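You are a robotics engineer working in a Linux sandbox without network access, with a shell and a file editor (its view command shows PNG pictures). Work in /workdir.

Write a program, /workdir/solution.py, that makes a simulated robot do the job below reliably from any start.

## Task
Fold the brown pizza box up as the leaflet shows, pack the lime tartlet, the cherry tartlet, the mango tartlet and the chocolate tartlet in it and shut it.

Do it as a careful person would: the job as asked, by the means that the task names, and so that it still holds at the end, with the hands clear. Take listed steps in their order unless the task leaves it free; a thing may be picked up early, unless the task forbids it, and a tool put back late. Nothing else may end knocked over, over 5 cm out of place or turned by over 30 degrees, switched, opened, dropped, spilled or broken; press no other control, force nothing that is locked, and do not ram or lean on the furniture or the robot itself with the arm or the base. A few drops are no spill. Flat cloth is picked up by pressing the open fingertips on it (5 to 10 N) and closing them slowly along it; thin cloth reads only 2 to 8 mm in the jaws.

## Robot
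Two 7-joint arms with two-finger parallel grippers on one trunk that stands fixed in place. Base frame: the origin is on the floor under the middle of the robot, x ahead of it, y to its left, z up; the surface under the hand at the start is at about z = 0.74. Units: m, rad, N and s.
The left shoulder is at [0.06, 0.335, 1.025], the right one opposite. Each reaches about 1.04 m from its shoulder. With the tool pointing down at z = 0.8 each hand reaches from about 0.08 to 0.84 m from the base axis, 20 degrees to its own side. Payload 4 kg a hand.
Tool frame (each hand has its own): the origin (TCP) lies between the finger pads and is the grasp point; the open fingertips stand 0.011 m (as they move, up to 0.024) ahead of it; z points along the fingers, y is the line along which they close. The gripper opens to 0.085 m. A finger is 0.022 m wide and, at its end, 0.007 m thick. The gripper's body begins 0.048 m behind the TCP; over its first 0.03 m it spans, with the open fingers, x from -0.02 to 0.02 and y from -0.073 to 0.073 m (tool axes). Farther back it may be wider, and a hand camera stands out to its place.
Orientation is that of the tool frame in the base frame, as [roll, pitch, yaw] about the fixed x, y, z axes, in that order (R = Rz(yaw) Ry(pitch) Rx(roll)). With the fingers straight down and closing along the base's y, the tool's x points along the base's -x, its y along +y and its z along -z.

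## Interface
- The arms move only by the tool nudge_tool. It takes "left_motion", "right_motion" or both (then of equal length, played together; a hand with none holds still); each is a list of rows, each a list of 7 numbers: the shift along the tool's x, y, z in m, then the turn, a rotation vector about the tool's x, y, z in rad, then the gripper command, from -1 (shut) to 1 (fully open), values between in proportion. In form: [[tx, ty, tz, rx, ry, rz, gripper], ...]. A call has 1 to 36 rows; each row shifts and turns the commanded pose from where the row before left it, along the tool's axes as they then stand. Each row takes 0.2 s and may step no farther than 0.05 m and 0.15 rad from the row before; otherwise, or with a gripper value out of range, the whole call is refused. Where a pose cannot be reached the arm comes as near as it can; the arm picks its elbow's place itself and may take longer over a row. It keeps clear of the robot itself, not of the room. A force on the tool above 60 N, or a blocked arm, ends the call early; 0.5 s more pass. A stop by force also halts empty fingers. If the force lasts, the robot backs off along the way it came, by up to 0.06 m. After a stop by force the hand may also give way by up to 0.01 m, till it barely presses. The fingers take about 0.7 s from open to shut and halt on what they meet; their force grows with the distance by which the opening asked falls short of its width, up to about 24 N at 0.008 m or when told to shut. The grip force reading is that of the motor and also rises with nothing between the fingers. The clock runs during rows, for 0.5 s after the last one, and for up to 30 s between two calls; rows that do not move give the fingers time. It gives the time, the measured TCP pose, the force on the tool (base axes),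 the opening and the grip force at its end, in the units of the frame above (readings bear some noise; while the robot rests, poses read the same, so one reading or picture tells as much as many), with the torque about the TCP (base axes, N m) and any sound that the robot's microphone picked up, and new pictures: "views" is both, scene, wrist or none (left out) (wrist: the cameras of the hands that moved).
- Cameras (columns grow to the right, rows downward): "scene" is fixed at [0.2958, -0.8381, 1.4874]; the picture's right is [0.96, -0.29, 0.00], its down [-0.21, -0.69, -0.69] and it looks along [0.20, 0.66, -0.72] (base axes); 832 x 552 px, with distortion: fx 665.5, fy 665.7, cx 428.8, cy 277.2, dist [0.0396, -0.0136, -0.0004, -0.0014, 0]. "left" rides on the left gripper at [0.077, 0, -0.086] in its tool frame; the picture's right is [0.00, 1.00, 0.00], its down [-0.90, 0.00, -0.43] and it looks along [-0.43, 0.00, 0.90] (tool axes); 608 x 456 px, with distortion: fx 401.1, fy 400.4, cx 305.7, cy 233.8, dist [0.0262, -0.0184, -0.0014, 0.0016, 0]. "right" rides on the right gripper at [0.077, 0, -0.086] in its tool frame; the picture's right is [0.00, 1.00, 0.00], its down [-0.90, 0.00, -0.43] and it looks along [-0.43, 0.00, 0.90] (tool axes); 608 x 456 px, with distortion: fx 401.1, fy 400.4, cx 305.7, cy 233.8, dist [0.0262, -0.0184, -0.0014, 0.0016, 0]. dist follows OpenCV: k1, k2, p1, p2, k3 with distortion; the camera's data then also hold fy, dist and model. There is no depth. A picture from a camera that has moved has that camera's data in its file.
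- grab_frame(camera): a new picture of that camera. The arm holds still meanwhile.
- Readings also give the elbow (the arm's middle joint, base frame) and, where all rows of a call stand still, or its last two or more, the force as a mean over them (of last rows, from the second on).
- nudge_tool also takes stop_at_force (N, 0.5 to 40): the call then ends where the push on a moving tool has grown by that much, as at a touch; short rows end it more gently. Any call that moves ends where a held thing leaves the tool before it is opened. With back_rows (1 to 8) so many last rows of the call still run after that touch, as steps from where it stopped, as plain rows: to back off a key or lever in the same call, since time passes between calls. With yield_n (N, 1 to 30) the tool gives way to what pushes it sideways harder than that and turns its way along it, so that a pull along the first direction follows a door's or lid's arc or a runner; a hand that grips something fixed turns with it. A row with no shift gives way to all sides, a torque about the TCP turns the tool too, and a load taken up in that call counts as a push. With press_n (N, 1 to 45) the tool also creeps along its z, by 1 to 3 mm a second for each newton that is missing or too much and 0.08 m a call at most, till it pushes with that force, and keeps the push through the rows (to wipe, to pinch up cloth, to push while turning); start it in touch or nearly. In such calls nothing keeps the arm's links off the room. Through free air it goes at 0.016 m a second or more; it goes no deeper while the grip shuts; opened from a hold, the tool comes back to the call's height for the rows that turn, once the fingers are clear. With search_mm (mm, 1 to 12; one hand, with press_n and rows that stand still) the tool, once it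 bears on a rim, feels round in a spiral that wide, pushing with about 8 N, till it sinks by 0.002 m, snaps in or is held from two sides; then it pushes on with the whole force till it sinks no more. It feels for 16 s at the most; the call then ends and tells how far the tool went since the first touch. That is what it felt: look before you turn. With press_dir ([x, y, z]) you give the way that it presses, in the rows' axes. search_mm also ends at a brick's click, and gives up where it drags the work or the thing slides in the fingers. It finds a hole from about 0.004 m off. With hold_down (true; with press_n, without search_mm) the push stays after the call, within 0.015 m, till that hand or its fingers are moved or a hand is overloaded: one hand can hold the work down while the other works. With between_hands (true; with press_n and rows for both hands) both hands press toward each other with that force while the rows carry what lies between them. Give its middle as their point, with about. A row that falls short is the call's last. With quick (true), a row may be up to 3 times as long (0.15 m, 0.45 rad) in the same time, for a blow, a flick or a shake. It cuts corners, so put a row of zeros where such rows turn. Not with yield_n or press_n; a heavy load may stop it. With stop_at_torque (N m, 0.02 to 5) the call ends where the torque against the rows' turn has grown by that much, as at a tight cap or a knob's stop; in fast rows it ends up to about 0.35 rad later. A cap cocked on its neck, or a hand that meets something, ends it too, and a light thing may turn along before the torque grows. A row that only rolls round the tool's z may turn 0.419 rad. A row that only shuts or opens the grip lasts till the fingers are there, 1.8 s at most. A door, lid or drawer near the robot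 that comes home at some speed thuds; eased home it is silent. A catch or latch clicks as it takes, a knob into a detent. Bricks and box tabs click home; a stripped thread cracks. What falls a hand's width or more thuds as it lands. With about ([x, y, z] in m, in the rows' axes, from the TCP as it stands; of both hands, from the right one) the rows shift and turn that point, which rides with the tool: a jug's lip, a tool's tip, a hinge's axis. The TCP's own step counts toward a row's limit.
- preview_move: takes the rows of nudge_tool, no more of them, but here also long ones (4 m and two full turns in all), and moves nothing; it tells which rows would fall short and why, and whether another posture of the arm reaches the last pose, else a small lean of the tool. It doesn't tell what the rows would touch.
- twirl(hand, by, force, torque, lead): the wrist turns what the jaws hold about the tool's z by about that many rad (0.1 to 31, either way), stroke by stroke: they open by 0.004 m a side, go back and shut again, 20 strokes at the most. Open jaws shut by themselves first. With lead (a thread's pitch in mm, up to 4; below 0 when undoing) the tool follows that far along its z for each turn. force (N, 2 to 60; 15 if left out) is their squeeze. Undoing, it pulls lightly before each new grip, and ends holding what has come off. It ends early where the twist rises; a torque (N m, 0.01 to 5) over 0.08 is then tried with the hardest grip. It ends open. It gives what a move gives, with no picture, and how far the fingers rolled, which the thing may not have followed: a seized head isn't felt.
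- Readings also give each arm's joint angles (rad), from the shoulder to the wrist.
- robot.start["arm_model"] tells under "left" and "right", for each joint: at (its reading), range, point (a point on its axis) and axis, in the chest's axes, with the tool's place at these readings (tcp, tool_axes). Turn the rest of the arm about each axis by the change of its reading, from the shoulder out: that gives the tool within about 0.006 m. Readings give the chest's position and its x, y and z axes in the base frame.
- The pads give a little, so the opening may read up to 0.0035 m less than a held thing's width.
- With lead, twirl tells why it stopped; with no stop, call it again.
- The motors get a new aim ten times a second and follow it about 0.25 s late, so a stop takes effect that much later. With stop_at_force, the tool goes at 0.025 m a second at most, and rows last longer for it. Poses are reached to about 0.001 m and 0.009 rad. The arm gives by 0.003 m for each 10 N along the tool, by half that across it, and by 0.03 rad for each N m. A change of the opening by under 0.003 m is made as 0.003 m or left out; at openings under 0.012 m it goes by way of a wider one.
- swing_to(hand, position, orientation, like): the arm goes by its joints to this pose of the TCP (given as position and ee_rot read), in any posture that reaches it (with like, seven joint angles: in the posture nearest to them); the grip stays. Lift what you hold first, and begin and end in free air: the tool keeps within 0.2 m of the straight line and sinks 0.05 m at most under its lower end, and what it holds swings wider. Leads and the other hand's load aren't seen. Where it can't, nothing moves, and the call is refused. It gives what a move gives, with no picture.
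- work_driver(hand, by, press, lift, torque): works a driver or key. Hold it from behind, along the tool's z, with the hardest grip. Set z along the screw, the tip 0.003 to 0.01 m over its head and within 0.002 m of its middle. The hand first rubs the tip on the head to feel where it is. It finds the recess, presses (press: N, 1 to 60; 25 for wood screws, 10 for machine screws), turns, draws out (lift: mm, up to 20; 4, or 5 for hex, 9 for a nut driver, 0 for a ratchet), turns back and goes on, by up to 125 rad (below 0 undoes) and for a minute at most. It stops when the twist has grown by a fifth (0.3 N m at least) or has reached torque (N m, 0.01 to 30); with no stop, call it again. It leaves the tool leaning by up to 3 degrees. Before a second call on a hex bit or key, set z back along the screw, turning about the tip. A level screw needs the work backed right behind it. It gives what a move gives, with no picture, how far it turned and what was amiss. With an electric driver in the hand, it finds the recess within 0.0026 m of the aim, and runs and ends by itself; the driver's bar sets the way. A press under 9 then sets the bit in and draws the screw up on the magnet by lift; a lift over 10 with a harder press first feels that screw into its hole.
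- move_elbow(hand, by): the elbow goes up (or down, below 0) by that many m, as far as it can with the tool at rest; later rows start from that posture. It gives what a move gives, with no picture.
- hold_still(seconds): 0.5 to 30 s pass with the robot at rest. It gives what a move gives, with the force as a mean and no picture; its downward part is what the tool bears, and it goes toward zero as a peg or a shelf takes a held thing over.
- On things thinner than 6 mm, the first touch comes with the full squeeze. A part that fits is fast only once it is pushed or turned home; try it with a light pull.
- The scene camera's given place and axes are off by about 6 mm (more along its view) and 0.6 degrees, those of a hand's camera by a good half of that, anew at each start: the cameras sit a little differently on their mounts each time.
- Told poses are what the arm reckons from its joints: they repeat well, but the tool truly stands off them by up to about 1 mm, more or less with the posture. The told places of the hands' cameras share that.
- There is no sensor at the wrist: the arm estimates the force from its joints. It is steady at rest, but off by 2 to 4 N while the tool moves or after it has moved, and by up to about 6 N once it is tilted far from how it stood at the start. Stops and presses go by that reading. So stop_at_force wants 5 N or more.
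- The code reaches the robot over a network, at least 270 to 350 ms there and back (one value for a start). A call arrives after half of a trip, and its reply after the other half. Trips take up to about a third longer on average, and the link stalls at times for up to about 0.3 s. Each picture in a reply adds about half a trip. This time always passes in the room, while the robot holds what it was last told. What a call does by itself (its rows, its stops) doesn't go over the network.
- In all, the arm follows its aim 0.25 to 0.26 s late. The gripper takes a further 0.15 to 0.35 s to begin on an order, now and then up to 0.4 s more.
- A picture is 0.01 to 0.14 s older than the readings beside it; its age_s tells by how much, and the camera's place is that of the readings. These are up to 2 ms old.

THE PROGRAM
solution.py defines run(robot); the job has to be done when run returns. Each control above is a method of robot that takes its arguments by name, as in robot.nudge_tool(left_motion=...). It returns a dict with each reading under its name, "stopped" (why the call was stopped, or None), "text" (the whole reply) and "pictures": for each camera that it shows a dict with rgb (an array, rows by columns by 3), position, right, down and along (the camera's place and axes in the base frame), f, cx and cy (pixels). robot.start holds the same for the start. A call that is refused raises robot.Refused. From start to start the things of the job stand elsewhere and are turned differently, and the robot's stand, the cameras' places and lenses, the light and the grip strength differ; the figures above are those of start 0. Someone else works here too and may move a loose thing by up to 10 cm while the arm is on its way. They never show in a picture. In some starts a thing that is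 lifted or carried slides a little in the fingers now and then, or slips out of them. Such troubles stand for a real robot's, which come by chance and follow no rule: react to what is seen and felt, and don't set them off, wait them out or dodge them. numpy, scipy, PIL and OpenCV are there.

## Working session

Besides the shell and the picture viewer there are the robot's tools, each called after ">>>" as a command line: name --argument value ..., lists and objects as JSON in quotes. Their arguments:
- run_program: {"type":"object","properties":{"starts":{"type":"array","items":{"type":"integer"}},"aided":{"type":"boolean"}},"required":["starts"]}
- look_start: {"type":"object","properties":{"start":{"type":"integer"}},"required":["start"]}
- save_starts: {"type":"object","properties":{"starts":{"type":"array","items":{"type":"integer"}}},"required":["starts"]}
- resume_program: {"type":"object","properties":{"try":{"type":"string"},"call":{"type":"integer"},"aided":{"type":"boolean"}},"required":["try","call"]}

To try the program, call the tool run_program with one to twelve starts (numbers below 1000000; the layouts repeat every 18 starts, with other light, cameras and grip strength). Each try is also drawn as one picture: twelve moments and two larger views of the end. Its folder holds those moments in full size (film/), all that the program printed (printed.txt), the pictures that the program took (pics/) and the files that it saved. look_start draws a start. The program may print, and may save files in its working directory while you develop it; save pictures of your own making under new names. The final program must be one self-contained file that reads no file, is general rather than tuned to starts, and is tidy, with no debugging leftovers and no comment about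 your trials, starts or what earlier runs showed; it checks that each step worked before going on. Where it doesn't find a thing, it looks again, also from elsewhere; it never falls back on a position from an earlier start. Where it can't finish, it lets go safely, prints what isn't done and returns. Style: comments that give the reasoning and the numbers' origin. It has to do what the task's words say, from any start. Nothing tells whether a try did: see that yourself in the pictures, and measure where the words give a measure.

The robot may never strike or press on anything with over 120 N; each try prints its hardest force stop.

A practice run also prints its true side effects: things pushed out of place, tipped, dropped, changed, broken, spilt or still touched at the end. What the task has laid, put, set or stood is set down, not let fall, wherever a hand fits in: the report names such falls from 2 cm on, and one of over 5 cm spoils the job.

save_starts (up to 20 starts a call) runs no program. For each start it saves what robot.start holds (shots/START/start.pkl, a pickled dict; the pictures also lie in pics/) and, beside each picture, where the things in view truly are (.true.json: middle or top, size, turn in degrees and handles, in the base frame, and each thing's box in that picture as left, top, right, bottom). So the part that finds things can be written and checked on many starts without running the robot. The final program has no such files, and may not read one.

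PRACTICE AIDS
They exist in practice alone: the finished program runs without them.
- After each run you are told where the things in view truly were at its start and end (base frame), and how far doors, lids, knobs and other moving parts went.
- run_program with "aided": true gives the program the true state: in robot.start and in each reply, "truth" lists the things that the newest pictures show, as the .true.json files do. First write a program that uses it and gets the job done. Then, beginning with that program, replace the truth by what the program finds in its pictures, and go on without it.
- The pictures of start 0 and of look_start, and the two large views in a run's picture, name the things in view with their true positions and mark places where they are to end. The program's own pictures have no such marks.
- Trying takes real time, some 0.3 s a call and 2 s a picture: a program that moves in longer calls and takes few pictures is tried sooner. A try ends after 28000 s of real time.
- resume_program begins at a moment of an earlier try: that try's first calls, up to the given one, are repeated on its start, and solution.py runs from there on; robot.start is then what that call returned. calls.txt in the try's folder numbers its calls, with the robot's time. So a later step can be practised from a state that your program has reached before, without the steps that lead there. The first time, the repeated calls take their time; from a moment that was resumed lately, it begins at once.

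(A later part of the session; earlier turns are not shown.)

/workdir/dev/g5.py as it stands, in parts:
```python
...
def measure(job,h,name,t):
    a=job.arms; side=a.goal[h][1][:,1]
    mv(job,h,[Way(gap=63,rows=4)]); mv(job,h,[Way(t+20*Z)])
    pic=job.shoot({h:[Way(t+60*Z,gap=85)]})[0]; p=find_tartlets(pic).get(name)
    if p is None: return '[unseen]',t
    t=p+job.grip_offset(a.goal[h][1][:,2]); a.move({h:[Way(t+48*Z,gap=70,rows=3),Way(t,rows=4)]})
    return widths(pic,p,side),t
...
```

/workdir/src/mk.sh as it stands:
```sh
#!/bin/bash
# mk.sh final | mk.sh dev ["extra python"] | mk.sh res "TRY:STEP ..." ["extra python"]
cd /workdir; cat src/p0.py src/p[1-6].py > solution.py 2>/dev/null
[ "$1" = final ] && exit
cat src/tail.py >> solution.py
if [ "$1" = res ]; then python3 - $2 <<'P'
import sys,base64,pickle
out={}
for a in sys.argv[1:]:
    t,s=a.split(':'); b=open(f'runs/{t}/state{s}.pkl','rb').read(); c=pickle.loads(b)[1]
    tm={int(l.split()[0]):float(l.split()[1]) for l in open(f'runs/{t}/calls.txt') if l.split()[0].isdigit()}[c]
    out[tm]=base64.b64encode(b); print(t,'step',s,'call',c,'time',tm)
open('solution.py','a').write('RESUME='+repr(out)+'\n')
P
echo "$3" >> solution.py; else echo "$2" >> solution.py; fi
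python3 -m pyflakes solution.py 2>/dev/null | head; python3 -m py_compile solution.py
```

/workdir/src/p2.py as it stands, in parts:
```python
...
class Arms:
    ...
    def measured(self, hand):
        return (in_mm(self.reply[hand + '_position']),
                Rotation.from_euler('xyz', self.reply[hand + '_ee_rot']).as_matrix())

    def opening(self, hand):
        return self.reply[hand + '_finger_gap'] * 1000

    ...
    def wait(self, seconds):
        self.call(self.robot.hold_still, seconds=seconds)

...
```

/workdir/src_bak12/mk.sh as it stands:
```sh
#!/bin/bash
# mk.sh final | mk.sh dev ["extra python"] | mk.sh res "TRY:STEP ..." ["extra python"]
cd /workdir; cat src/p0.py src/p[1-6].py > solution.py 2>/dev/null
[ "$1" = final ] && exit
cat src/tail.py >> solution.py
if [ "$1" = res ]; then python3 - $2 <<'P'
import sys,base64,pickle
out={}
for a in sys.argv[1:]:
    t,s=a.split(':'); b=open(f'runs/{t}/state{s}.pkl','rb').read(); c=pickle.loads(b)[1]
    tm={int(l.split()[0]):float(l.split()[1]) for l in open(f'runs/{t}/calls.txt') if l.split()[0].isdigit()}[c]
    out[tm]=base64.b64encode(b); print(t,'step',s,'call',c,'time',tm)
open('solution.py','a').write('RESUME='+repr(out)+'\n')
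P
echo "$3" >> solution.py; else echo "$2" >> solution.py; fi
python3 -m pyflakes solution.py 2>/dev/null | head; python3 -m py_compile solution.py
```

```bash
cd /workdir; cat src/p0.py; cat src/p2.py
```

```text
"""Folds a pizza box from its flat blank, packs four tartlets in it and shuts it.

The creases are folded in the leaflet's order: sides, ears, front wall, back wall, the lid's wings and
flap, and last the lid. One hand holds the card down while the shut fingers of the other, used as a
peg, fold it. Card springs back, so each crease is folded past its place and held there for a while.
The wings and the flap need the table under them for that, so the back wall is folded by swinging the
tray up, and the box lies on its lid until they are done.

The hand cameras find the blank by fitting a model of its panels to its outline, and after each step
the same fit measures the creases.

Lengths are in mm and angles in degrees, except where the robot is spoken to.
"""

# --------------------------------------------------------------------------- the arms

SHOULDERS = {'left': vec(60, 335, 285), 'right': vec(60, -335, 285)}
WRIST = 333             # from the fingertips back to the wrist's middle
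REACH = vec(255, 690)   # from shoulder to wrist; the elbow stops at 230, and the arm is straight at 735
POSTURE = [-0.5, 0.2, -0.9, 1.5, 0.1, 1.5, 2.7]     # elbow out; the last joint has room for a quarter turn


def tip_ahead(gap):
    """How far the fingertips stand ahead of the TCP (mm): the fingers swing on a linkage."""
    return np.interp(gap, [0, 12, 25, 40, 55.6, 71, 85], [23.8, 24.4, 23.8, 22.3, 19.8, 15.8, 10.7])


class Way:
    """A waypoint of the fingertips; what is left out stays as it was.

    along: where the fingers point; camera: the side to which the hand camera stands out;
    push: the force (N) that the fingertips are to exert there; rows: least number of 0.2 s rows.
    """

    def __init__(self, tip=None, along=None, camera=None, gap=None, push=None, rows=1):
        self.tip, self.along, self.camera = tip, along, camera
        self.gap, self.push, self.rows = gap, push, rows


class Arms:
    """Moves both hands along waypoints that are given in `self.frame`."""

    def __init__(self, robot):
        self.robot, self.reply, self.frame = robot, robot.start, ROOM
        self.model = robot.start['arm_model']
        self.gap = {hand: self.opening(hand) for hand in HANDS}
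        self.clicks = 0     # how many the microphone has picked up
        self.forget_aim()

    def forget_aim(self):
        """At the start, and after a call that ends early, the command is where the hands stand."""
        self.aim = {hand: self.measured(hand) for hand in HANDS}    # the pose last commanded
        self.goal = dict(self.aim)                                  # the same without the allowance for a push
        self.push = {hand: np.zeros(3) for hand in HANDS}

    def call(self, control, **arguments):
        try:
            self.reply = control(**arguments)
        except self.robot.Refused as refusal:
            self.forget_aim()
            raise Trouble('a move was refused (%s)' % refusal) from refusal
        self.clicks += sum(line.count('click') for line in self.reply['text'].splitlines() if 'heard' in line)

    def measured(self, hand):
        return (in_mm(self.reply[hand + '_position']),
                Rotation.from_euler('xyz', self.reply[hand + '_ee_rot']).as_matrix())

    def opening(self, hand):
        return self.reply[hand + '_finger_gap'] * 1000

    def tip(self, hand):
        tcp, axes = self.measured(hand)
        return self.frame.from_room(tcp + axes[:, 2] * tip_ahead(self.opening(hand)))

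    def force(self, hand):
        """The force that the hand exerts."""
        return -np.array(self.reply[hand + '_ft_force']) @ self.frame.axes

    def give(self, hand, force):
        """Shift (mm) and turn (rad) by which the arm yields to a force at the fingertips.

        Commanding that much beyond a contact makes the arm a spring that exerts the force. The joints
        yield by 1 and 2 mrad per N m (shoulder and elbow, wrist); the rest is the task's 0.3 mm/N along
        the tool and half that across it.
        """
        model = self.model[hand]
        turn, shift, points, axes = np.eye(3), np.zeros(3), [], []
        for point, axis, at, now in zip(np.array(model['point']), np.array(model['axis']), model['at'],
                                        self.reply[hand + '_joint angles']):
            points.append(turn @ point + shift)
            axes.append(turn @ unit(axis))
            joint = turned(unit(axis), np.degrees(now - at))
            turn, shift = turn @ joint, shift + turn @ (point - joint @ point)
        tcp, along = turn @ model['tcp'] + shift, turn @ model['tool_axes'][2]
        jacobian = np.vstack([np.cross(axes, tcp - np.array(points)).T, np.transpose(axes)])
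        moment = np.cross(along * tip_ahead(0) / 1000, force)
        yields = jacobian @ (vec(1, 1, 1, 1, 2, 2, 2) * 1e-3 * (jacobian.T @ np.r_[force, moment]))
        return yields[:3] * 1000 + 0.15 * (force + along * (along @ force)), yields[3:] + 0.015 * moment

    def plan(self, hand, ways, step):
        """The commanded pose and opening of each row."""
        (tcp, axes), (goal, wanted), gap = self.aim[hand], self.goal[hand], self.gap[hand]
        tip, push, rows = goal + wanted[:, 2] * tip_ahead(gap), self.push[hand], []
        for way in ways:
            gap = gap if way.gap is None else way.gap
            if way.tip is not None:
                tip, push = self.frame.to_room(way.tip), np.zeros(3)
            if way.push is not None:
                push = self.frame.axes @ way.push
            wanted = tool_axes(wanted[:, 2] if way.along is None else self.frame.axes @ way.along,
                               wanted[:, 0] if way.camera is None else self.frame.axes @ way.camera)
            goal = tip - wanted[:, 2] * tip_ahead(gap)
            shift, turn = self.give(hand, push)
            end, end_axes = goal + shift, Rotation.from_rotvec(turn).as_matrix() @ wanted
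            swing = Rotation.from_matrix(axes.T @ end_axes).as_rotvec()
            count = max(way.rows, int(np.ceil(max(np.linalg.norm(end - tcp) / step, np.linalg.norm(swing) / 0.14))))
            rows += [(tcp + (end - tcp) * part, axes @ Rotation.from_rotvec(swing * part).as_matrix(), gap)
                     for part in np.arange(1, count + 1) / count]
            tcp, axes = end, end_axes
        self.goal[hand], self.push[hand] = (goal, wanted), push
        return rows

    def move(self, paths, step=30, **options):
        """Plays the waypoints of one hand or both, at no more than `step` mm a row."""
        plans = {hand: self.plan(hand, ways, step) for hand, ways in paths.items()}
        count = max(map(len, plans.values()))
        for first in range(0, count, 36):
            motions = {}
            for hand, plan in plans.items():
                rows = motions[hand + '_motion'] = []
                for index in range(first, min(first + 36, count)):
                    (tcp, axes), (end, end_axes, gap) = self.aim[hand], plan[min(index, len(plan) - 1)]
                    row = [*(end - tcp) @ axes / 1000, *Rotation.from_matrix(axes.T @ end_axes).as_rotvec(),
                           np.clip(gap / 42.5 - 1, -1, 1)]
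                    rows.append([float(value) for value in row])
                    self.aim[hand], self.gap[hand] = (end, end_axes), gap
            self.call(self.robot.nudge_tool, **motions, **options)
            short = [hand for hand in plans if hand + ' hand out of reach' in self.reply['text']]
            if self.reply['stopped'] or short:
                self.forget_aim()
                raise Trouble('a move ended early (%s)' % (self.reply['stopped'] or 'out of reach'))

    def travel(self, paths, **options):
        """A move through free air. Its end shows how far the command has crept from what was reckoned."""
        self.move({hand: ways + [Way()] for hand, ways in paths.items()}, step=45, **options)
        for hand in paths:
            # Only part of the miss is taken over, as the rest may be the joints' friction.
            tcp, axes = self.aim[hand]
            self.aim[hand] = (tcp + 0.6 * (self.measured(hand)[0] - tcp), axes)

    def wait(self, seconds):
        self.call(self.robot.hold_still, seconds=seconds)

    def swing(self, hand, tip):
        """Brings a hand, pointing down, to a place by its joints, in the posture that leaves its wrist free to turn."""
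        self.call(self.robot.swing_to, hand=hand, position=list((tip + tip_ahead(0) * Z) / 1000 + TABLE_Z * Z),
                  orientation=[np.pi, 0, np.pi], like=POSTURE)
        self.forget_aim()

    def overreach(self, hand, tip, along=-Z):
        """By how much (a level vector) the wrist would stand too far from the shoulder, or too near."""
        arm = self.frame.to_room(tip) - WRIST * unit(self.frame.axes @ along) - SHOULDERS[hand]
        level, limits = np.hypot(*arm[:2]), np.sqrt(np.maximum(REACH ** 2 - arm[2] ** 2, 0))
        return (level - np.clip(level, *limits)) * unit(arm * vec(1, 1, 0)) @ self.frame.axes

    def nearest(self, hand, tip, along=-Z):
        """The place nearest to `tip`, at its height, that the hand can reach."""
        return tip - self.overreach(hand, tip, along)

    def withdraw(self, height):
        """Draws both hands back along their fingers, the way they came, until they are that high."""
        paths = {}
        for hand in HANDS:
            tip, along = self.tip(hand), self.measured(hand)[1][:, 2] @ self.frame.axes
            back = np.clip((height - tip[2]) / max(-along[2], 0.1), 0, 150)
            paths[hand] = [Way(tip - min(back, 4) * along, rows=2), Way(self.nearest(hand, tip - back * along, along))]
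        self.move(paths)
```

```bash
cd /workdir; grep -n "def \|^class \|^[A-Z_]* = " src/p6.py
```

```text
5:BITE_SPOTS = vec((-153, 0, 0), (153, 0, 0), (-141, 243, 0), (141, 243, 0), (0, -209, 0), (0, 376, 0))
7:SLOTS = [vec(36, 40, CARD), vec(-36, 40, CARD), vec(36, -34, CARD), vec(-36, -34, CARD)]
9:GRIPS = {'lime': 49, 'cherry': 48, 'mango': 48, 'chocolate': 50}
10:SAG = 15                # a held tartlet can slide this far down before its rim leaves the fingertips
12:LOOKOUTS = [(600, 330, 350), (600, 150, 330), (440, 420, 330), (440, 150, 330)]
15:LOCKED = {'front': 89.5, 'top': 85, 'inner': 94,
17:FRONT_STATES = [{}, *[{'front': 45, 'top': 18 + inner / 2.5, 'inner': inner} for inner in (5, 23, 42, 60)]]
18:ROCKED_STATES = [{'floor': 35, 'back': 0}, {'floor': 0, 'back': 35}, {'floor': 0, 'back': 0}]
19:RAISED_STATES = [{'floor': 0, 'back': 43, 'lid': 15}, {'floor': 0, 'back': 37, 'lid': 0}]
20:SHUT_STATES = [{'back': 89, 'lid': 91,
23:TIPPED = 31             # by the panels' areas, the flat lid outweighs a tray that stands up this far
24:SHUT = 169              # from this slope on the flap is behind the wall; a lid that doesn't hold springs back to 105
27:class Job:
30:    def __init__(self, robot):
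43:    def shoot(self, paths):
53:    def headroom(self):
56:    def rise(self, hand):
61:    def shoot_box(self, higher=0):
75:    def look(self, creases=(), guesses=({},)):
97:    def look_out(self, names):
111:    def survey(self):
133:    def grasp_for(self, name, hand, lean):
142:        def room(camera):
155:    def grip_offset(along):
159:    def pick(self, name, hand, lean=0):
191:    def gripping(self, hand, force=1.0):
194:    def ground(self, place):
200:    def carry(self, name, hand, grasp, route):
227:    def let_go(self, name, hand):
240:    def carry_height(self, name, places):
247:    def make_room(self, frames, margin):
254:        def clearance(places):
279:    def slide_blank(self, lowest, highest):
287:        def course():
293:        def leeway(pegs):
300:        def ways(hand, peg):
303:            def at(frame, off=0, height=0, force=0 * Z, rows=1):
333:    def place_blank(self):
347:    def approach(self, paths):
358:    def leave(self):
368:    def bite(self, hand, fold, squeeze, rises):
376:        def lifting(angle):
397:    def push_up(self, hand, fold, start, top, lean, ears=0.0):
402:        def push(angle):
418:    def start_fold(self, fold, start, pusher, holder, hold, squeeze, rise):
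432:    def crease(self, name, fold, pusher, holder, hold, top, least, ears=0.0):
457:    def crease_across(self, name, across, y, half_width, length, **angles):
467:    def fold_side(self, across):
471:    def fold_ears(self, end):
491:    def roll(self, holder_push, *ways):
496:    def raise_front(self):
513:    def fold_front(self):
546:    def fold_back(self):
571:    def fold_wing(self, across):
576:    def fold_flap(self):
582:    def set_upright(self):
593:        def by_flap(slope, radius=14, gap=0):
611:    def raise_lid(self):
618:        def course(lid, force):
635:    def shut(self):
673:    def packed(self, name):
677:    def pack_one(self, name):
690:        def merit(slot):
711:    def pack(self):
724:    def steps(self):
742:    def attempt(self, work, review, tries):
757:def run(robot):
```

```bash
cd /workdir; sed -n 1,280p src/p6.py
```

```text
# --------------------------------------------------------------------------- the job

# Where a finger comes down beside the blank to take hold of an edge (box frame).
BITE_SPOTS = vec((-153, 0, 0), (153, 0, 0), (-141, 243, 0), (141, 243, 0), (0, -209, 0), (0, 376, 0))
# Where the tartlets go: room for the fingers all round, and for the wings and the flap along the walls.
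SLOTS = [vec(36, 40, CARD), vec(-36, 40, CARD), vec(36, -34, CARD), vec(-36, -34, CARD)]
# The rims are 52 to 53 mm across and differ in firmness. These openings give 3 to 6 N, while 7 N leave a dent.
GRIPS = {'lime': 49, 'cherry': 48, 'mango': 48, 'chocolate': 50}
SAG = 15                # a held tartlet can slide this far down before its rim leaves the fingertips
# Places of the fingertips (x, y to the hand's own side, z) from which the cameras look outward for tartlets.
LOOKOUTS = [(600, 330, 350), (600, 150, 330), (440, 420, 330), (440, 150, 330)]

# How the creases stand when a step has worked, and when it has broken off and the card has sprung back.
LOCKED = {'front': 89.5, 'top': 85, 'inner': 94,
          **dict.fromkeys(['near side', 'far side', 'near front ear', 'far front ear'], 89)}
FRONT_STATES = [{}, *[{'front': 45, 'top': 18 + inner / 2.5, 'inner': inner} for inner in (5, 23, 42, 60)]]
ROCKED_STATES = [{'floor': 35, 'back': 0}, {'floor': 0, 'back': 35}, {'floor': 0, 'back': 0}]
RAISED_STATES = [{'floor': 0, 'back': 43, 'lid': 15}, {'floor': 0, 'back': 37, 'lid': 0}]
SHUT_STATES = [{'back': 89, 'lid': 91,
                **dict.fromkeys(['flap', 'near wing', 'far wing', 'near back ear', 'far back ear'], 89)},
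               {'back': 51, 'lid': 55, 'flap': 66}, {'back': 43, 'lid': 15, 'flap': 66}]
TIPPED = 31             # by the panels' areas, the flat lid outweighs a tray that stands up this far
SHUT = 169              # from this slope on the flap is behind the wall; a lid that doesn't hold springs back to 105


class Job:
    """The steps of the job. Each one starts from a fresh look and ends with one that checks it."""

    def __init__(self, robot):
        self.arms = Arms(robot)
        self.mounts = {hand: np.zeros(6) for hand in HANDS}
        self.box = self.table = None
        self.front = self.rear = None       # the hands on the front wall's side and on the lid's side
        self.tartlets = {}                  # where each was last seen or set down, in the room
        self.sighted = set()                # those that have been seen since they were last asked for
        self.fallen = set()                 # those that slipped out and have to be set down properly
        self.bias = np.zeros(3)             # from where the box is seen to where it is felt
        self.extra = dict.fromkeys(PANELS, 0)       # how much farther a crease has to be folded on another try

    # ------------------------------------------------------------------ seeing

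    def shoot(self, paths):
        """Moves, comes to rest and takes a picture with each hand that moved."""
        self.arms.travel(paths, views='wrist')
        pictures = [Picture(self.arms.reply['pictures'][hand], self.mounts[hand], self.arms.gap[hand] < 5)
                    for hand in paths]
        for found in map(find_tartlets, pictures):
            self.tartlets.update(found)
            self.sighted.update(found)
        return pictures

    def headroom(self):
        return max(self.box.height() + 40, 110)

    def rise(self, hand):
        """A waypoint straight above the hand that clears the box."""
        tip, along = self.arms.tip(hand), self.arms.measured(hand)[1][:, 2] @ self.arms.frame.axes
        return Way(self.arms.nearest(hand, vec(*tip[:2], max(tip[2], self.headroom())), along))

    def shoot_box(self, higher=0):
        """One camera above the tray and one above the lid, each looking toward its end of the box.

        When either stands up, the front hand stays outside and tilts to look in, which shows the whole floor.
        """
        self.arms.frame = upright = Frame(hand=self.box.frame.hand)
        standing = self.headroom() > 150
        views = (((-130, 240, 0.55), (207, 320, 0)) if standing else ((-62, 230, 0), (262, 230, 0)))
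        paths = {}
        for hand, camera, (y, z, tilt) in zip((self.front, self.rear), (Y, -Y), views):
            tip, along = upright.from_room(self.box.frame.to_room((0, y, z + higher))), -Z + tilt * Y
            paths[hand] = [self.rise(hand), Way(self.arms.nearest(hand, tip, along), along, camera, 0)]
        return self.shoot(paths)

    def look(self, creases=(), guesses=({},)):
        """Finds the box anew and measures the named creases.

        Each guess holds angles that a step may have left; the one that suits the pictures best is taken.
        """
        folds = [{**self.box.folds, **guess} for guess in guesses]
        frame = self.box.frame
        # A good fit finds 0.8 of the outline and a wrong one 0.4; glare and things beside the box lie between.
        for higher, enough in ((0, 0.7), (50, 0.6), (0, 0.5)):
            boxes = [Box(frame, guess) for guess in folds]
            self.box = max(boxes, key=Box.height)
            pictures = self.shoot_box(higher)
            box = best_fit(pictures, boxes, creases)
            # A shut lid lies within the tray's outline, where no edge tells its angle more finely.
            box, share = refine(pictures, box, creases if box.slope() < SHUT else ())
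            # A box that has moved far is looked at again from right above its new place.
            if share > enough and np.linalg.norm(box.frame.origin - frame.origin) < 30:
                self.box, self.arms.frame = box, box.frame.shifted(self.bias)
                return
            frame = box.frame
        raise Trouble('the box does not look as it should')

    def look_out(self, names):
        """Looks around from one place after another until the named tartlets have been seen."""
        self.arms.frame, pictures = ROOM, []
        self.sighted -= set(names)
        for x, y, z in LOOKOUTS:
            pictures += self.shoot({hand: [self.rise(hand), Way(vec(x, side * y, z), -Z, -side * Y, 0)]
                                    for hand, side in zip(HANDS, (1, -1))})
            if self.sighted.issuperset(names):
                return pictures
        pictures += self.shoot_box()
        if not self.sighted.issuperset(names):
            raise Trouble('not in sight: the %s tartlet' % min(set(names) - self.sighted))
        return pictures

    def survey(self):
        """Finds the blank, the tartlets, the table's edge and the leaflet, and calibrates the hand cameras."""
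        self.arms.frame, paths = ROOM, {}
        for hand, side in zip(HANDS, (1, -1)):
            paths[hand] = [Way(vec(420, side * 230, 350), -Z, -X, 0)]
            if np.abs(np.subtract(self.arms.reply[hand + '_joint angles'], POSTURE)).max() > 2:
                self.arms.swing(hand, paths[hand][0].tip)
        first = self.shoot(paths)
        self.box = search_blank(first)
        self.front, self.rear = HANDS[::-1] if self.box.frame.hand > 0 else HANDS
        # Between the two views each hand makes a quarter turn, which tells its camera's offset from the box's.
        second = self.shoot_box()
        for mount in self.mounts.values():
            mount[:] = 0
        self.box, share = refine(first + second, refine(first + second, self.box)[0], calibrate=True)
        if share < 0.6:
            raise Trouble('the blank was not found')
        around = self.look_out([name for name in FILLINGS if name not in self.tartlets])
        self.table = Table(second + around, self.box, self.tartlets)

    # ------------------------------------------------------------------ handling a tartlet

    def grasp_for(self, name, hand, lean):
        """The fingers' direction and the camera's side for taking a tartlet where it stands (room frame).

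        The hand leans by `lean` toward the robot, or as its reach demands, and turns if a finger would have no room.
        """
        place, walls = self.tartlets[name], rim(self.box)[0][0]
        walls = walls[(walls[:, 2] > 6) & (walls[:, 2] < 120), :2]
        others = [spot[:2] for other, spot in self.tartlets.items() if other != name]

        def room(camera):
            fingers = place[:2] + np.outer([-41, 41], np.cross(Z, camera)[:2])
            return min([20, *(np.linalg.norm(fingers - spot, axis=1).min() - 27 for spot in others),
                        np.linalg.norm(fingers[:, None] - walls, axis=2).min(initial=20)])

        side = 1 if hand == 'left' else -1
        camera = max((turned(Z, side * yaw) @ -X for yaw in (0, 30, -30, 60, 90)), key=room)
        leaning = [-Z * cosd(angle) - camera * sind(angle)
                   for angle in sorted(range(-15, 36, 5), key=lambda angle: abs(angle - lean))]
        return min(leaning, key=lambda along: sum(np.linalg.norm(self.arms.overreach(hand, place + height * Z, along))
                                                  for height in (5, 65))), camera

    @staticmethod
    def grip_offset(along):
        """From a tartlet's foot to the fingertips that hold it by the rim, 4 mm clear of the ground."""
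        return RIM * Z + along * (RIM - 4 - 11 * np.hypot(*along[:2])) / -along[2]

    def pick(self, name, hand, lean=0):
        """Takes a tartlet by its rim; returns the fingers' direction."""
        arms = self.arms
        arms.frame, other = ROOM, HANDS[hand == 'left']
        arms.travel({other: [self.rise(other), Way(vec(430, 430 if other == 'left' else -430, 260), -Z, -X)]})
        for _ in range(4):
            place, (along, camera) = self.tartlets[name], self.grasp_for(name, hand, lean)
            offset = self.grip_offset(along)
            ways = [Way(place + offset + 60 * Z, along, camera, 85)]
            if np.linalg.norm(arms.tip(hand) - ways[0].tip) > 40:
                over = arms.nearest(hand, place + offset + self.headroom() * Z, along)
                ways = [self.rise(hand), Way(over, along, camera, 85)] + ways
            # It may have been moved while the hand was on its way, so the last look is from right above it.
            seen = find_tartlets(self.shoot({hand: ways})[0]).get(name)
            if seen is None:
                arms.move({hand: [self.rise(hand)]})
                self.look_out([name])
                raise Trouble('the %s tartlet was not where it had been' % name)
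            if np.linalg.norm(seen - place) < 15:
                break
        arms.move({hand: [Way(seen + offset + 48 * Z, gap=70, rows=3)]})
        arms.move({hand: [Way(seen + offset + self.ground(seen) * Z)]}, stop_at_force=8)
        # Jaws that creep up to the soft pastry, or barely touch it, chatter and crush it. So they shut in one step.
        for gap in (GRIPS[name], GRIPS[name] - 1.5):
            with suppress(Trouble):         # the first touch is at times taken for a lost grip
                arms.move({hand: [Way(gap=70, rows=4), Way(gap=gap, rows=4)]})
            arms.wait(0.8)
            if self.gripping(hand, 2):
                return along, camera
        self.let_go(name, hand)
        raise Trouble('the %s tartlet is not in the fingers' % name)

    def gripping(self, hand, force=1.0):
        return 45 < self.arms.opening(hand) < 56 and self.arms.reply[hand + '_grip_force'] >= force

    def ground(self, place):
        """The height of what lies under a place: card or the table."""
        x, y, _ = self.box.frame.from_room(place)
        flat = self.box.folds['back'] < 10
        return CARD if abs(x) < 91 and -97 < y < (323 if flat else 97) else 0

    def carry(self, name, hand, grasp, route):
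        """Carries the held tartlet's foot along (room place, fingers' direction) pairs and sets it down."""
        arms, (along, camera) = self.arms, grasp
        route = [(vec(*self.tartlets[name][:2], route[0][0][2]), along)] + route
        ways = [Way(place + self.grip_offset(direction), direction, camera, rows=2) for place, direction in route]
        try:
            try:
                arms.move({hand: ways[:-1]}, step=25)
            except Trouble:
                # One that has only slid in the fingers is set down and taken anew, but not on top of a wall.
                if not self.gripping(hand) or arms.tip(hand)[2] < ways[-2].tip[2] - 10:
                    raise
                arms.move({hand: ways[-2:-1]}, step=25)
            with suppress(Trouble):     # one that has slid touches down early
                arms.move({hand: [ways[-1], Way()]}, stop_at_force=8)
            if not self.gripping(hand):
                raise Trouble('the %s tartlet slipped out' % name)
            if arms.tip(hand)[2] > ways[-1].tip[2] + SAG + 5:
                arms.move({hand: ways[-2::-1]}, step=25)
                raise Trouble('something stands where the %s tartlet is to go' % name)
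        except Trouble:
            self.fallen.add(name)
            raise
        finally:
            # Also after a stop: a tartlet that is still held is lowered until it stands, never let fall.
            self.let_go(name, hand)

    def let_go(self, name, hand):
        arms = self.arms
        offset = self.grip_offset(arms.measured(hand)[1][:, 2])
        place = (arms.tip(hand) - offset) * vec(1, 1, 0)
        down = place + offset + self.ground(place) * Z
        if self.gripping(hand) and arms.tip(hand)[2] > down[2] + 3:
            with suppress(Trouble):
                arms.move({hand: [Way(down)]}, stop_at_force=6)
        self.tartlets[name] = place
        with suppress(Trouble):
            arms.move({hand: [Way(gap=63, rows=4)]})
        arms.move({hand: [Way(gap=63), Way(arms.tip(hand) + 10 * Z, rows=2), Way(arms.tip(hand) + 65 * Z)]})

    def carry_height(self, name, places):
        """A tartlet goes just above the table, so that a slip does no harm, unless another is in the way."""
        line = np.vstack([np.linspace(start[:2], end[:2], 30) for start, end in zip(places, places[1:])])
        near = any(np.linalg.norm(line - spot[:2], axis=1).min() < 82
                   for other, spot in self.tartlets.items() if other != name)
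        return SAG + (33 if near else 3)

    def make_room(self, frames, margin):
        """Sets aside any tartlet that the box, going through these places, or the fingers at its edges would hit."""
        pegs = [place + 8 * out for across in SIDES for place, out, _ in in_nooks(across)]
        outline = np.vstack([np.vstack([rim(Box(frame, self.box.folds))[0][0, ::3], frame.to_room(pegs)])[:, :2]
                             for frame in frames])
        spots = frames[-1].to_room(BITE_SPOTS)[:, :2]

        def clearance(places):
            """Beyond the tartlet's radius of 27 mm, the card gets 5 mm and a finger 21."""
            places = places[..., :2]
            return np.minimum(KDTree(outline).query(places)[0] - 32, KDTree(spots).query(places)[0] - 48)

        for name in FILLINGS:
            if clearance(self.tartlets[name]) >= margin:
                continue
            hand = 'left' if self.tartlets[name][1] > 0 else 'right'
            self.arms.frame = ROOM
            free = GRID[::3, ::3][mean_over(self.table.top, 0, 45)[::3, ::3] > 0.98]
            free = free[(clearance(free) > margin + 15) & (np.abs(free[:, 1]) < 540)]
            for other, place in self.tartlets.items():
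                free = free[np.linalg.norm(free - place, axis=1) > (100 if other != name else 0)]
            free = [place for place in free[np.argsort(np.linalg.norm(free - self.tartlets[name], axis=1))]
                    if place[0] > 370 and not self.arms.overreach(hand, place + 60 * Z).any()]
            if not free:
                raise Trouble('no room to set the %s tartlet aside' % name)
            grasp = self.pick(name, hand)
            height = self.carry_height(name, [self.tartlets[name], free[0]])
            self.carry(name, hand, grasp, [(free[0] + height * Z, grasp[0]), (free[0], grasp[0])])
            self.look()

    # ------------------------------------------------------------------ placing the box

    def slide_blank(self, lowest, highest):
        """Slides the blank square in front of the robot, its floor's middle between these x.
```

```bash
cd /workdir; sed -n 660,767p src/p6.py; for f in dev/g2.py dev/g3.py dev/g4.py dev/g5.py; do echo "#### $f"; cat $f; done; cat src/tail.py
```

```text
        arms.move({other: [at_front(-88, 50, 8, rows=3), at_front(-96, 62, 15), at_front(-90, 90, 25),
                           at_front(-55, 90, 25), at_front(-55, 72, 25), at_front(-55, 54, 25, -2 * Z, 8),
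                           Way(rows=2)]})
        arms.move({hand: [Way(arms.tip(hand) + vec(0, 20, 30), rows=4), Way(vec(0, 180, 130))]})
        arms.wait(4)        # for the creases to set
        arms.move({other: [at_front(-55, 62, 25, rows=5), at_front(-70, 130, 25)]})
        arms.wait(3)        # for a lid that doesn't hold to show it
        self.look(['lid'], SHUT_STATES)
        if self.box.slope() < SHUT:
            raise Trouble('the lid does not stay shut')

    # ------------------------------------------------------------------ packing

    def packed(self, name):
        """Whether a tartlet has been set on the box's floor, clear of the wings and the flap."""
        return name not in self.fallen and np.abs(self.box.frame.from_room(self.tartlets[name]) - 2 * Y)[:2].max() < 49

    def pack_one(self, name):
        """Takes a tartlet to a free slot: low beside the box, and then just high enough over a wall."""
        behind = self.box.frame.from_room(self.tartlets[name])[1] > 100
        hand = self.rear if behind else self.front
        # Beside the lid the hand has to lean by 15 degrees to keep its body clear of it.
        grasp = along, camera = self.pick(name, hand, 15 if behind else 0)
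        beside = -Z * cosd(15) - camera * sind(15) if behind else along
        self.fallen.discard(name)
        frame = self.box.frame
        x, y, _ = start = frame.from_room(self.tartlets[name])
        others = [frame.from_room(place) for other, place in self.tartlets.items() if other != name]
        inside = max(abs(x), abs(y)) < 90

        def merit(slot):
            """Room comes first. Then the slot on the tartlet's own side, so that it passes over no other."""
            room = min(66, *(np.linalg.norm(slot - place) for place in others))
            return room - (np.linalg.norm(slot - start) / 50 if inside else (slot[1] > 0) != behind)

        slot = max(SLOTS, key=merit)
        # From behind the lid the way leads round its near side, from elsewhere over the front wall.
        if inside:
            route = [start]
        elif behind:
            route = [vec(x, max(y, 300), 0), vec(-128, 300, 0)] if x > -112 else [start]
            route.append(vec(-128, slot[1], 0))
        else:
            route = [vec(x, min(y, -143), 0), vec(slot[0], -143, 0)]
        route, slot = [frame.to_room(place) for place in route], frame.to_room(slot)
        low = self.carry_height(name, [self.tartlets[name]] + route) * Z
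        high = (SAG + (36 if inside else 50)) * Z       # the tartlets are 30 mm high and the walls 45
        self.carry(name, hand, grasp, [(route[0] + low, along), *[(place + low, beside) for place in route[1:]],
                                       *[(route[-1] + high, beside)] * 2,
                                       (slot * vec(1, 1, 0) + high, along), (slot, along)])

    def pack(self):
        for name in FILLINGS:
            if not self.packed(name):
                self.pack_one(name)
                self.sighted.clear()
                self.look(['back', 'lid'])      # the open lid sinks a little as time goes by
        if len(self.sighted) < len(FILLINGS):
            self.look_out(set(FILLINGS) - self.sighted)
        if not all(map(self.packed, FILLINGS)):
            raise Trouble('a tartlet is not in the box')

    # ------------------------------------------------------------------ the whole

    def steps(self):
        """Each step's name, its work, and what to measure after a failed try (as `look` takes it)."""
        return [('find the things', self.survey, ()),
                ('slide the blank into reach', self.place_blank, ()),
                ('fold the near side', lambda: self.fold_side(-1), (['near side'],)),
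                ('fold the far side', lambda: self.fold_side(1), (['far side'],)),
                ('fold the front ears', lambda: self.fold_ears(-1), (['near front ear', 'far front ear'],)),
                ('fold the back ears', lambda: self.fold_ears(1), (['near back ear', 'far back ear'],)),
                ('lock the front wall', self.fold_front, (['front'], FRONT_STATES)),
                ('fold the back wall', self.fold_back, (['floor', 'back'], ROCKED_STATES)),
                ('fold the near wing', lambda: self.fold_wing(-1), (['floor', 'near wing'], ROCKED_STATES)),
                ('fold the far wing', lambda: self.fold_wing(1), (['floor', 'far wing'], ROCKED_STATES)),
                ('fold the flap', self.fold_flap, (['floor', 'flap'], ROCKED_STATES)),
                ('set the box on its floor', self.set_upright, (['floor', 'back'], ROCKED_STATES)),
                ('raise the lid', self.raise_lid, (['back', 'lid'], RAISED_STATES)),
                ('pack the tartlets', self.pack, (['back', 'lid'],)),
                ('shut the lid', self.shut, (['lid'], SHUT_STATES))]

    def attempt(self, work, review, tries):
        """Does a step; after a failure the hands draw back, the box is looked at, and the step begins again."""
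        for count in range(tries):
            try:
                if count:
                    self.arms.withdraw(130)
                    if self.table:
                        self.look(*review)
                work()
                return True
            except Trouble as trouble:
                print('  trouble:', trouble)
        return False


def run(robot):
    job = Job(robot)
    steps = job.steps()
    for index, (_, work, review) in enumerate(steps):
        # Any of the four tartlets may be moved or slip, so packing gets more tries.
        if not job.attempt(work, review, 8 if work == job.pack else 4):
            with suppress(Trouble):
                job.arms.withdraw(150)
            print('Not done: ' + '; '.join(step[0] for step in steps[index:]) + '.')
            return
    print('Done: the box is folded, packed and shut.')
#### dev/g2.py
import random
def rd(job,h): return f"{job.arms.opening(h):.1f}/{job.arms.reply[h+'_grip_force']}"
def close(job,h,ways):
    o=''; t=job.arms.reply['time_s']
    try: job.arms.move({h:ways})
    except Trouble as e: o='!%s@%.0f>'%(''.join(c for c in str(e) if c.isdigit()),job.arms.opening(h))
    job.arms.wait(0.5)
    return o+rd(job,h)
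def goto(job,name,h,lean=0):
    a=job.arms; a.frame=ROOM
    place,(along,camera)=job.tartlets[name],job.grasp_for(name,h,lean); offset=job.grip_offset(along)
    over=a.nearest(h,place+offset+job.headroom()*Z,along)
    seen=find_tartlets(job.shoot({h:[job.rise(h),Way(over,along,camera,85),Way(place+offset+60*Z,along,camera,85)]})[0]).get(name)
    if seen is None: return None
    if np.linalg.norm(seen-place)>15: return goto(job,name,h,lean)
    a.move({h:[Way(seen+offset+48*Z,gap=70,rows=3)]})
    a.move({h:[Way(seen+offset)]},stop_at_force=8)
    return seen+offset,along
def experiment(fn):
    def EXP(job,first):
        job.survey(); a=job.arms
        for h in HANDS:
            o=[]
            for g in (70,48):
                a.move({h:[Way(gap=g,rows=6)]}); o.append(rd(job,h))
            log('free',h,*o)
        for name in FILLINGS:
            h='left' if job.tartlets[name][1]>0 else 'right'
            try:
                r=goto(job,name,h)
                if r is None: log('RES',name,'unseen'); continue
                log('RES',name[:4],h[0],'lean%.0f'%np.degrees(np.arccos(-r[1][2])),fn(job,h,name,r[0]))
                job.let_go(name,h)
            except Trouble as t: log('RES',name,t)
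        return False
    return EXP
def repeat(strats,n):
    def fn(job,h,name,t):
        side=job.arms.measured(h)[1][:,1]; order=list(strats)*n; random.shuffle(order); seq=[]
        for i,key in enumerate(order):
            if i:
                with suppress(Trouble): job.arms.move({h:[Way(gap=63,rows=3),Way(t+side*random.uniform(-1.2,1.2),gap=70,rows=3)]})
            seq.append(f'{key}:'+close(job,h,strats[key](name)))
            if job.arms.reply[h+'_grip_force']<1.2: break
        return ' '.join(seq)
    return fn
#### dev/g3.py
import random
def raw(job,h,gaps,**o):
    "rows that do not move at all"
    a=job.arms; a.call(a.robot.nudge_tool,**{h+'_motion':[[0,0,0,0,0,0,g/42.5-1] for g in gaps]},**o); a.gap[h]=gaps[-1]
    if a.reply['stopped']: a.forget_aim(); return '!'
    return ''
def mv(job,h,ways,**o):
    try: job.arms.move({h:ways},**o); return ''
    except Trouble: return '!'
def still(*gaps):
    def f(job,h,t,d):
        mv(job,h,[Way(t+3*Z,gap=63,rows=3),Way(t-(tip_ahead(gaps[-1]+d)-tip_ahead(gaps[0]+d))*job.arms.goal[h][1][:,2],gap=gaps[0]+d,rows=3),Way(rows=2)])
        return raw(job,h,[g+d for g in gaps[1:] for _ in range(3)]+[gaps[-1]+d]*2)
    return f
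def high(by,*gaps):
    return lambda job,h,t,d: still(*gaps)(job,h,t+by*Z,d)
def brake(P,g0,g):
    def f(job,h,t,d):
        t0=t*vec(1,1,0)
        mv(job,h,[Way(t+3*Z,gap=63,rows=3),Way(t,gap=g0+d,rows=3),Way(t0,push=-P*Z,rows=4),Way(rows=2)])
        o='(F%.0f'%job.arms.force(h)[2]+raw(job,h,[g+d]*4); o+=' '+rd(job,h)+')'
        return o+mv(job,h,[Way(t0,rows=8),Way(t,rows=2)])
    return f
def compare(strats,n,names=('cherry','mango','lime')):
    def fn(job,h,name,t):
        if name not in names: return ''
        a=job.arms; side=a.measured(h)[1][:,1]; seq=[]; d=0
        for _ in range(n):
            order=list(strats); random.shuffle(order)
            for key in order:
                o=strats[key](job,h,t+side*random.uniform(-1.2,1.2),d); r=[rd(job,h)]
                a.wait(0.5); r.append(rd(job,h)); g,F=a.opening(h),a.reply[h+'_grip_force']
                seq.append(f'{key}{d:+.0f}:{o}'+(r[0]+'>' if abs(float(r[0].split('/')[0])-g)>.5 or abs(float(r[0].split('/')[1])-F)>1.5 else '')+r[1])
                if F<0.7: d-=1.5
                elif g<53: d=min(d,round(g+{'lime':.2}.get(name,.4)*F-52.3+0.4))
                if d<-5: return '\n   '+' '.join(seq)
        return '\n   '+' '.join(seq)
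    return fn
#### dev/g4.py
def brake(P,g0,g,rows=12):
    def f(job,h,t,d):
        t0=t*vec(1,1,0); a=job.arms
        mv(job,h,[Way(t+3*Z,gap=63,rows=3),Way(t,gap=g0+d,rows=3),Way(t0,push=-P*Z,rows=5),Way(rows=2)])
        o='(F%.0f,%.0f'%(a.force(h)[2],a.opening(h))+raw(job,h,[g+d]*4); o+=' '+rd(job,h)+')'
        return o+mv(job,h,[Way(t0,rows=rows),Way(t,rows=3)])
    return f
def series(job,h,name,t,strats,n,adapt=True):
    a=job.arms; side=a.measured(h)[1][:,1]; seq=[]; d=0
    for _ in range(n):
        order=list(strats); random.shuffle(order)
        for key in order:
            o=strats[key](job,h,t+side*random.uniform(-1.2,1.2),d); r=[rd(job,h)]
            a.wait(0.5); r.append(rd(job,h)); g,F=a.opening(h),a.reply[h+'_grip_force']
            seq.append(f'{key}{d or ""}:{o}'+(r[0]+'>' if abs(float(r[0].split('/')[0])-g)>.5 or abs(float(r[0].split('/')[1])-F)>1.5 else '')+r[1])
            if adapt and name!='lime':
                if F<0.7: d-=1.5
                elif g<53: d=min(d,round(g+.4*F-52.3+0.4))
                if d<-4: return '\n   '+' '.join(seq)
    return '\n   '+' '.join(seq)
def two(first,n1,second,n2):
    def fn(job,h,name,t):
        if name=='chocolate': return ''
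        o=series(job,h,name,t,first,n1)
        if name=='lime' or not second: return o
        a=job.arms; job.let_go(name,h); p=job.tartlets[name]; along=a.goal[h][1][:,2]; cam=turned(Z,90 if h=='left' else -90)@-X; off=job.grip_offset(along)
        seen=find_tartlets(job.shoot({h:[Way(p+off+60*Z,along,cam,85)]})[0]).get(name,p)
        a.move({h:[Way(seen+off+48*Z,gap=70,rows=3)]}); a.move({h:[Way(seen+off)]},stop_at_force=8)
        return o+series(job,h,name,seen+off,second,n2,False)
    return fn
#### dev/g5.py
def widths(pic,place,side):
    "rim width along the jaws and across them, from the picture"
    out=[]; across=np.cross(Z,side); ang=np.radians(np.arange(0,360,3)); r=np.arange(20,32,0.1)
    dirs=np.cos(ang)[:,None]*side+np.sin(ang)[:,None]*across
    w=pic.at(pic.warmth,pic.project(place+RIM*Z+dirs[:,None]*r[None,:,None]))>0.22
    R=r[0]+0.1*w.sum(1); A=np.c_[np.ones(len(ang)),np.cos(ang),np.sin(ang),np.cos(2*ang),np.sin(2*ang)]
    c=np.linalg.lstsq(A,R,rcond=None)[0]
    return '[%.1fx%.1f]'%(2*(c[0]+c[3]),2*(c[0]-c[3]))
def measure(job,h,name,t):
    a=job.arms; side=a.goal[h][1][:,1]
    mv(job,h,[Way(gap=63,rows=4)]); mv(job,h,[Way(t+20*Z)])
    pic=job.shoot({h:[Way(t+60*Z,gap=85)]})[0]; p=find_tartlets(pic).get(name)
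    if p is None: return '[unseen]',t
    t=p+job.grip_offset(a.goal[h][1][:,2]); a.move({h:[Way(t+48*Z,gap=70,rows=3),Way(t,rows=4)]})
    return widths(pic,p,side),t
def trial(gaps,n,g0=62):
    def fn(job,h,name,t):
        o,t=measure(job,h,name,t)
        for k in ((1,n) if name in('cherry','mango') else (n//3,)):
            o+=series(job,h,name,t,{'':still(g0,gaps[name])},k,False).replace('\n  ','').replace(':','')
            o+=' L'+mv(job,h,[Way(t+30*Z),Way(t+30*Z+40*Y),Way(t+30*Z)],step=25)+mv(job,h,[Way(t),Way()],stop_at_force=8)+rd(job,h)
            w,t=measure(job,h,name,t); o+=' '+w
        return o
    return fn

# ======== DEV TAIL ========
import pickle,base64,builtins,sys
np.set_printoptions(precision=1,suppress=True,linewidth=200)
RESUME=None; STOP=None
LOG=open('log.txt','w'); CALLS=[0]; TR={}
def log(*a):
    builtins.print(f'[{CALLS[0]}]',*a,file=LOG,flush=True)
def print(*a): log(*a); builtins.print(f'[{CALLS[0]}]',*a)
def truth(res):
    t=res.get('truth') or []
    if isinstance(t,dict): t=t.get('things',t)
    return {x['name'].replace('brown pizza box','').strip() or 'box':x for x in t}
class Spy:
    def __init__(s,r): s.r=r; s.start=r.start; s.Refused=r.Refused; s.job=None
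    def __getattr__(s,n):
        def call(**k):
            CALLS[0]+=1; res=getattr(s.r,n)(**k)
            if res.get('pictures') and res.get('truth'): TR.clear(); TR.update(truth(res))
            if n=='grab_frame': return res
            a=s.job.arms; old=a.reply; a.reply=res; f=sys._getframe(3); f=f.f_back if f.f_code.co_name=="move" else f; f=f.f_back if f.f_code.co_name in("travel","roll") else f; nm=f.f_code.co_name+'<'+f.f_back.f_code.co_name
            o=' '.join(f"{h[0]}{a.tip(h)} F{a.force(h)}"+(f" g{a.opening(h):.1f}/{res[h+'_grip_force']}" if a.opening(h)>1 else '') for h in HANDS); a.reply=old
            x=[l[:260] for l in res['text'].splitlines() if any(w in l for w in('out of reach','heard','itself','stopped'))]
            log(f"{res['time_s']:.0f}s {nm}:{f.f_lineno}",o,*x)
            return res
        return call
def tname(n,hand):
    n={'front':'front wall','top':'wall top','inner':'inner wall','back':'back wall','flap':'lid flap'}.get(n,n).replace(' wing',' lid wing')
    return n.replace('near','left' if hand>0 else 'right').replace('far','right' if hand>0 else 'left')
def report(job,names):
    b=job.box; o=f'box{b.frame.pose}'
    if 'box' in TR: o+=f" err{b.frame.pose[:2]-in_mm(TR['box']['centre'])[:2]} yaw{(TR['box']['yaw']+90)%180-90}"
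    for n in names: o+=f" {n}={b.folds[n]:.1f}/{TR.get(tname(n,b.frame.hand),{}).get('now')}"
    return o
_refine=refine
def refine(p,b,names=(),calibrate=False):
    r=_refine(p,b,names,calibrate); log(f'  refine {r[1]:.2f}',r[0].frame.pose,{n:round(r[0].folds[n],1) for n in names}); return r
_look=Job.look
def look(self,creases=(),*g):
    try: _look(self,creases,*g)
    finally: log('  LOOK',report(self,creases),f'bias{self.bias[1]:.1f} |',' '.join(f"{''.join(w[0] for w in n.split())}={v['now']}" for n,v in sorted(TR.items()) if abs(v.get('now',0))>2))
Job.look=look
def peek(job,tag,cam='scene'):
    res=job.arms.robot.grab_frame(camera=cam) if cam else None
    log('  PEEK',tag,' '.join(f"{''.join(w[0] for w in n.split())}={v['now']}" for n,v in sorted(TR.items()) if abs(v.get('now',0))>2), in_mm(TR['box']['centre'])[:2]-job.box.frame.pose[:2] if 'box' in TR else '')
EXP=None
def run(robot):
    spy=Spy(robot)
    if RESUME:
        first,CALLS[0],d,ad=pickle.loads(base64.b64decode(RESUME[min(RESUME,key=lambda t:abs(t-robot.start['time_s']))])); spy.start=dict(robot.start,arm_model=ad['model'])
        job=Job(spy); job.arms.__dict__.update(ad); d=dict(d); box=d.pop('box'); tab=d.pop('table'); job.__dict__.update(d)
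        job.box=Box(Frame(*box[0],box[1]),box[2]); job.arms.frame=job.box.frame; job.table=Table.__new__(Table); job.table.edge,job.table.leaflet=tab[0],tab[1].astype(float); job.table.top=np.unpackbits(tab[2])[:GRID[...,0].size].reshape(GRID.shape[:2])>0
    else: job=Job(spy); first=0
    spy.job=job; steps=job.steps()
    if EXP and not EXP(job,first): return
    for i,(name,work,creases) in list(enumerate(steps))[first:STOP]:
        if job.table:
            d={k:v for k,v in job.__dict__.items() if k!='arms'}; d['box']=(job.box.frame.pose,job.box.frame.hand,job.box.folds); d['table']=(job.table.edge,job.table.leaflet[::7].astype(np.int16),np.packbits(job.table.top))
            pickle.dump((i,CALLS[0],d,{k:v for k,v in job.arms.__dict__.items() if k not in('robot','reply','frame')}),open(f'state{i}.pkl','wb'))
        log('STEP',i,name)
        ok=job.attempt(work,creases,TRIES if work!=job.pack else 2*TRIES)
        if job.box: log('END',i,f"{job.arms.reply['time_s']:.0f}s",report(job,creases[0] if creases else []))
        if work==job.pack and ok: print('packed',*[f'{n}{job.box.frame.from_room(p)[:2]}' for n,p in job.tartlets.items()])
        if i==0 and ok: log('TABLE',job.table.edge,job.tartlets,job.mounts)
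        if not ok: print('FAILED',i,name); break
    else: print('finished')
TRIES=4
def trace(*fns):
    _move=Arms.move
    def move(self,paths,step=30,**o):
        f=sys._getframe(1); n=max(map(len,paths.values()))
        if f.f_code.co_name not in fns or o: return _move(self,paths,step,**o)
        if len(paths)>1: _move(self,paths,step); peek(self.robot.job,f'L{f.f_lineno}'); return
        (h,w),=paths.items(); k=2 if n<14 else 3
        if n>16: k=9
        for i in range(0,n,k): _move(self,{h:w[i:i+k]},step); peek(self.robot.job,f'L{f.f_lineno}.{i}')
    Arms.move=move
def fine(*fns):
    "one waypoint of the first hand at a time, with a peek after each"
    _move=Arms.move
    def move(self,paths,step=30,**o):
        f=sys._getframe(1)
        if f.f_code.co_name not in fns or o: return _move(self,paths,step,**o)
        h=list(paths)[0]; w=paths[h]; k=1 if len(w)<8 else 3 if len(w)<10 else 8
        for i in range(0,len(w),k): _move(self,{**({g:p for g,p in paths.items()} if i==0 else {}),h:w[i:i+k]},step); peek(self.robot.job,f'L{f.f_back.f_lineno}.{i}','scene')
    Arms.move=move
```

```bash
cd /workdir
cat > dev/g6.py <<'E'
def tally(strats,n):
    "strats: name -> {key: strategy}; a soft tartlet's series ends at its first chatter"
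    def fn(job,h,name,t):
        if name not in strats: return ''
        a=job.arms; w,t=measure(job,h,name,t); side=a.measured(h)[1][:,1]; res={k:[] for k in strats[name]}; end=False
        for _ in range(n[name]):
            order=list(res); random.shuffle(order)
            for key in order:
                o=strats[name][key](job,h,t+side*random.uniform(-1.2,1.2),0); g,F=a.opening(h),a.reply[h+'_grip_force']
                a.wait(0.5); g2,F2=a.opening(h),a.reply[h+'_grip_force']
                bad=bool(o) or abs(g-g2)>.8 or abs(F-F2)>2 or g2>53.5
                res[key].append('X' if bad else '%.0f'%F2)
                if bad and name in('cherry','mango'): end=f' {key}:{o}{g:.1f}/{F}>{g2:.1f}/{F2}'; break
            if end: break
        w2,t=measure(job,h,name,t)
        return w+w2+(end or '')+''.join(f"\n   k{k} {v.count('X')}/{len(v)} "+' '.join(v) for k,v in res.items())
    return fn
E
src/mk.sh dev "$(cat dev/g2.py dev/g3.py dev/g4.py dev/g5.py dev/g6.py; echo "G=(55,62,72,85); EXP=experiment(tally({'lime':{g:still(g,49.5) for g in G},'cherry':{g:still(g,46) for g in G},'mango':{g:still(g,46) for g in G}},{'lime':14,'cherry':7,'mango':7}))")"
```

```text
(no output)
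```

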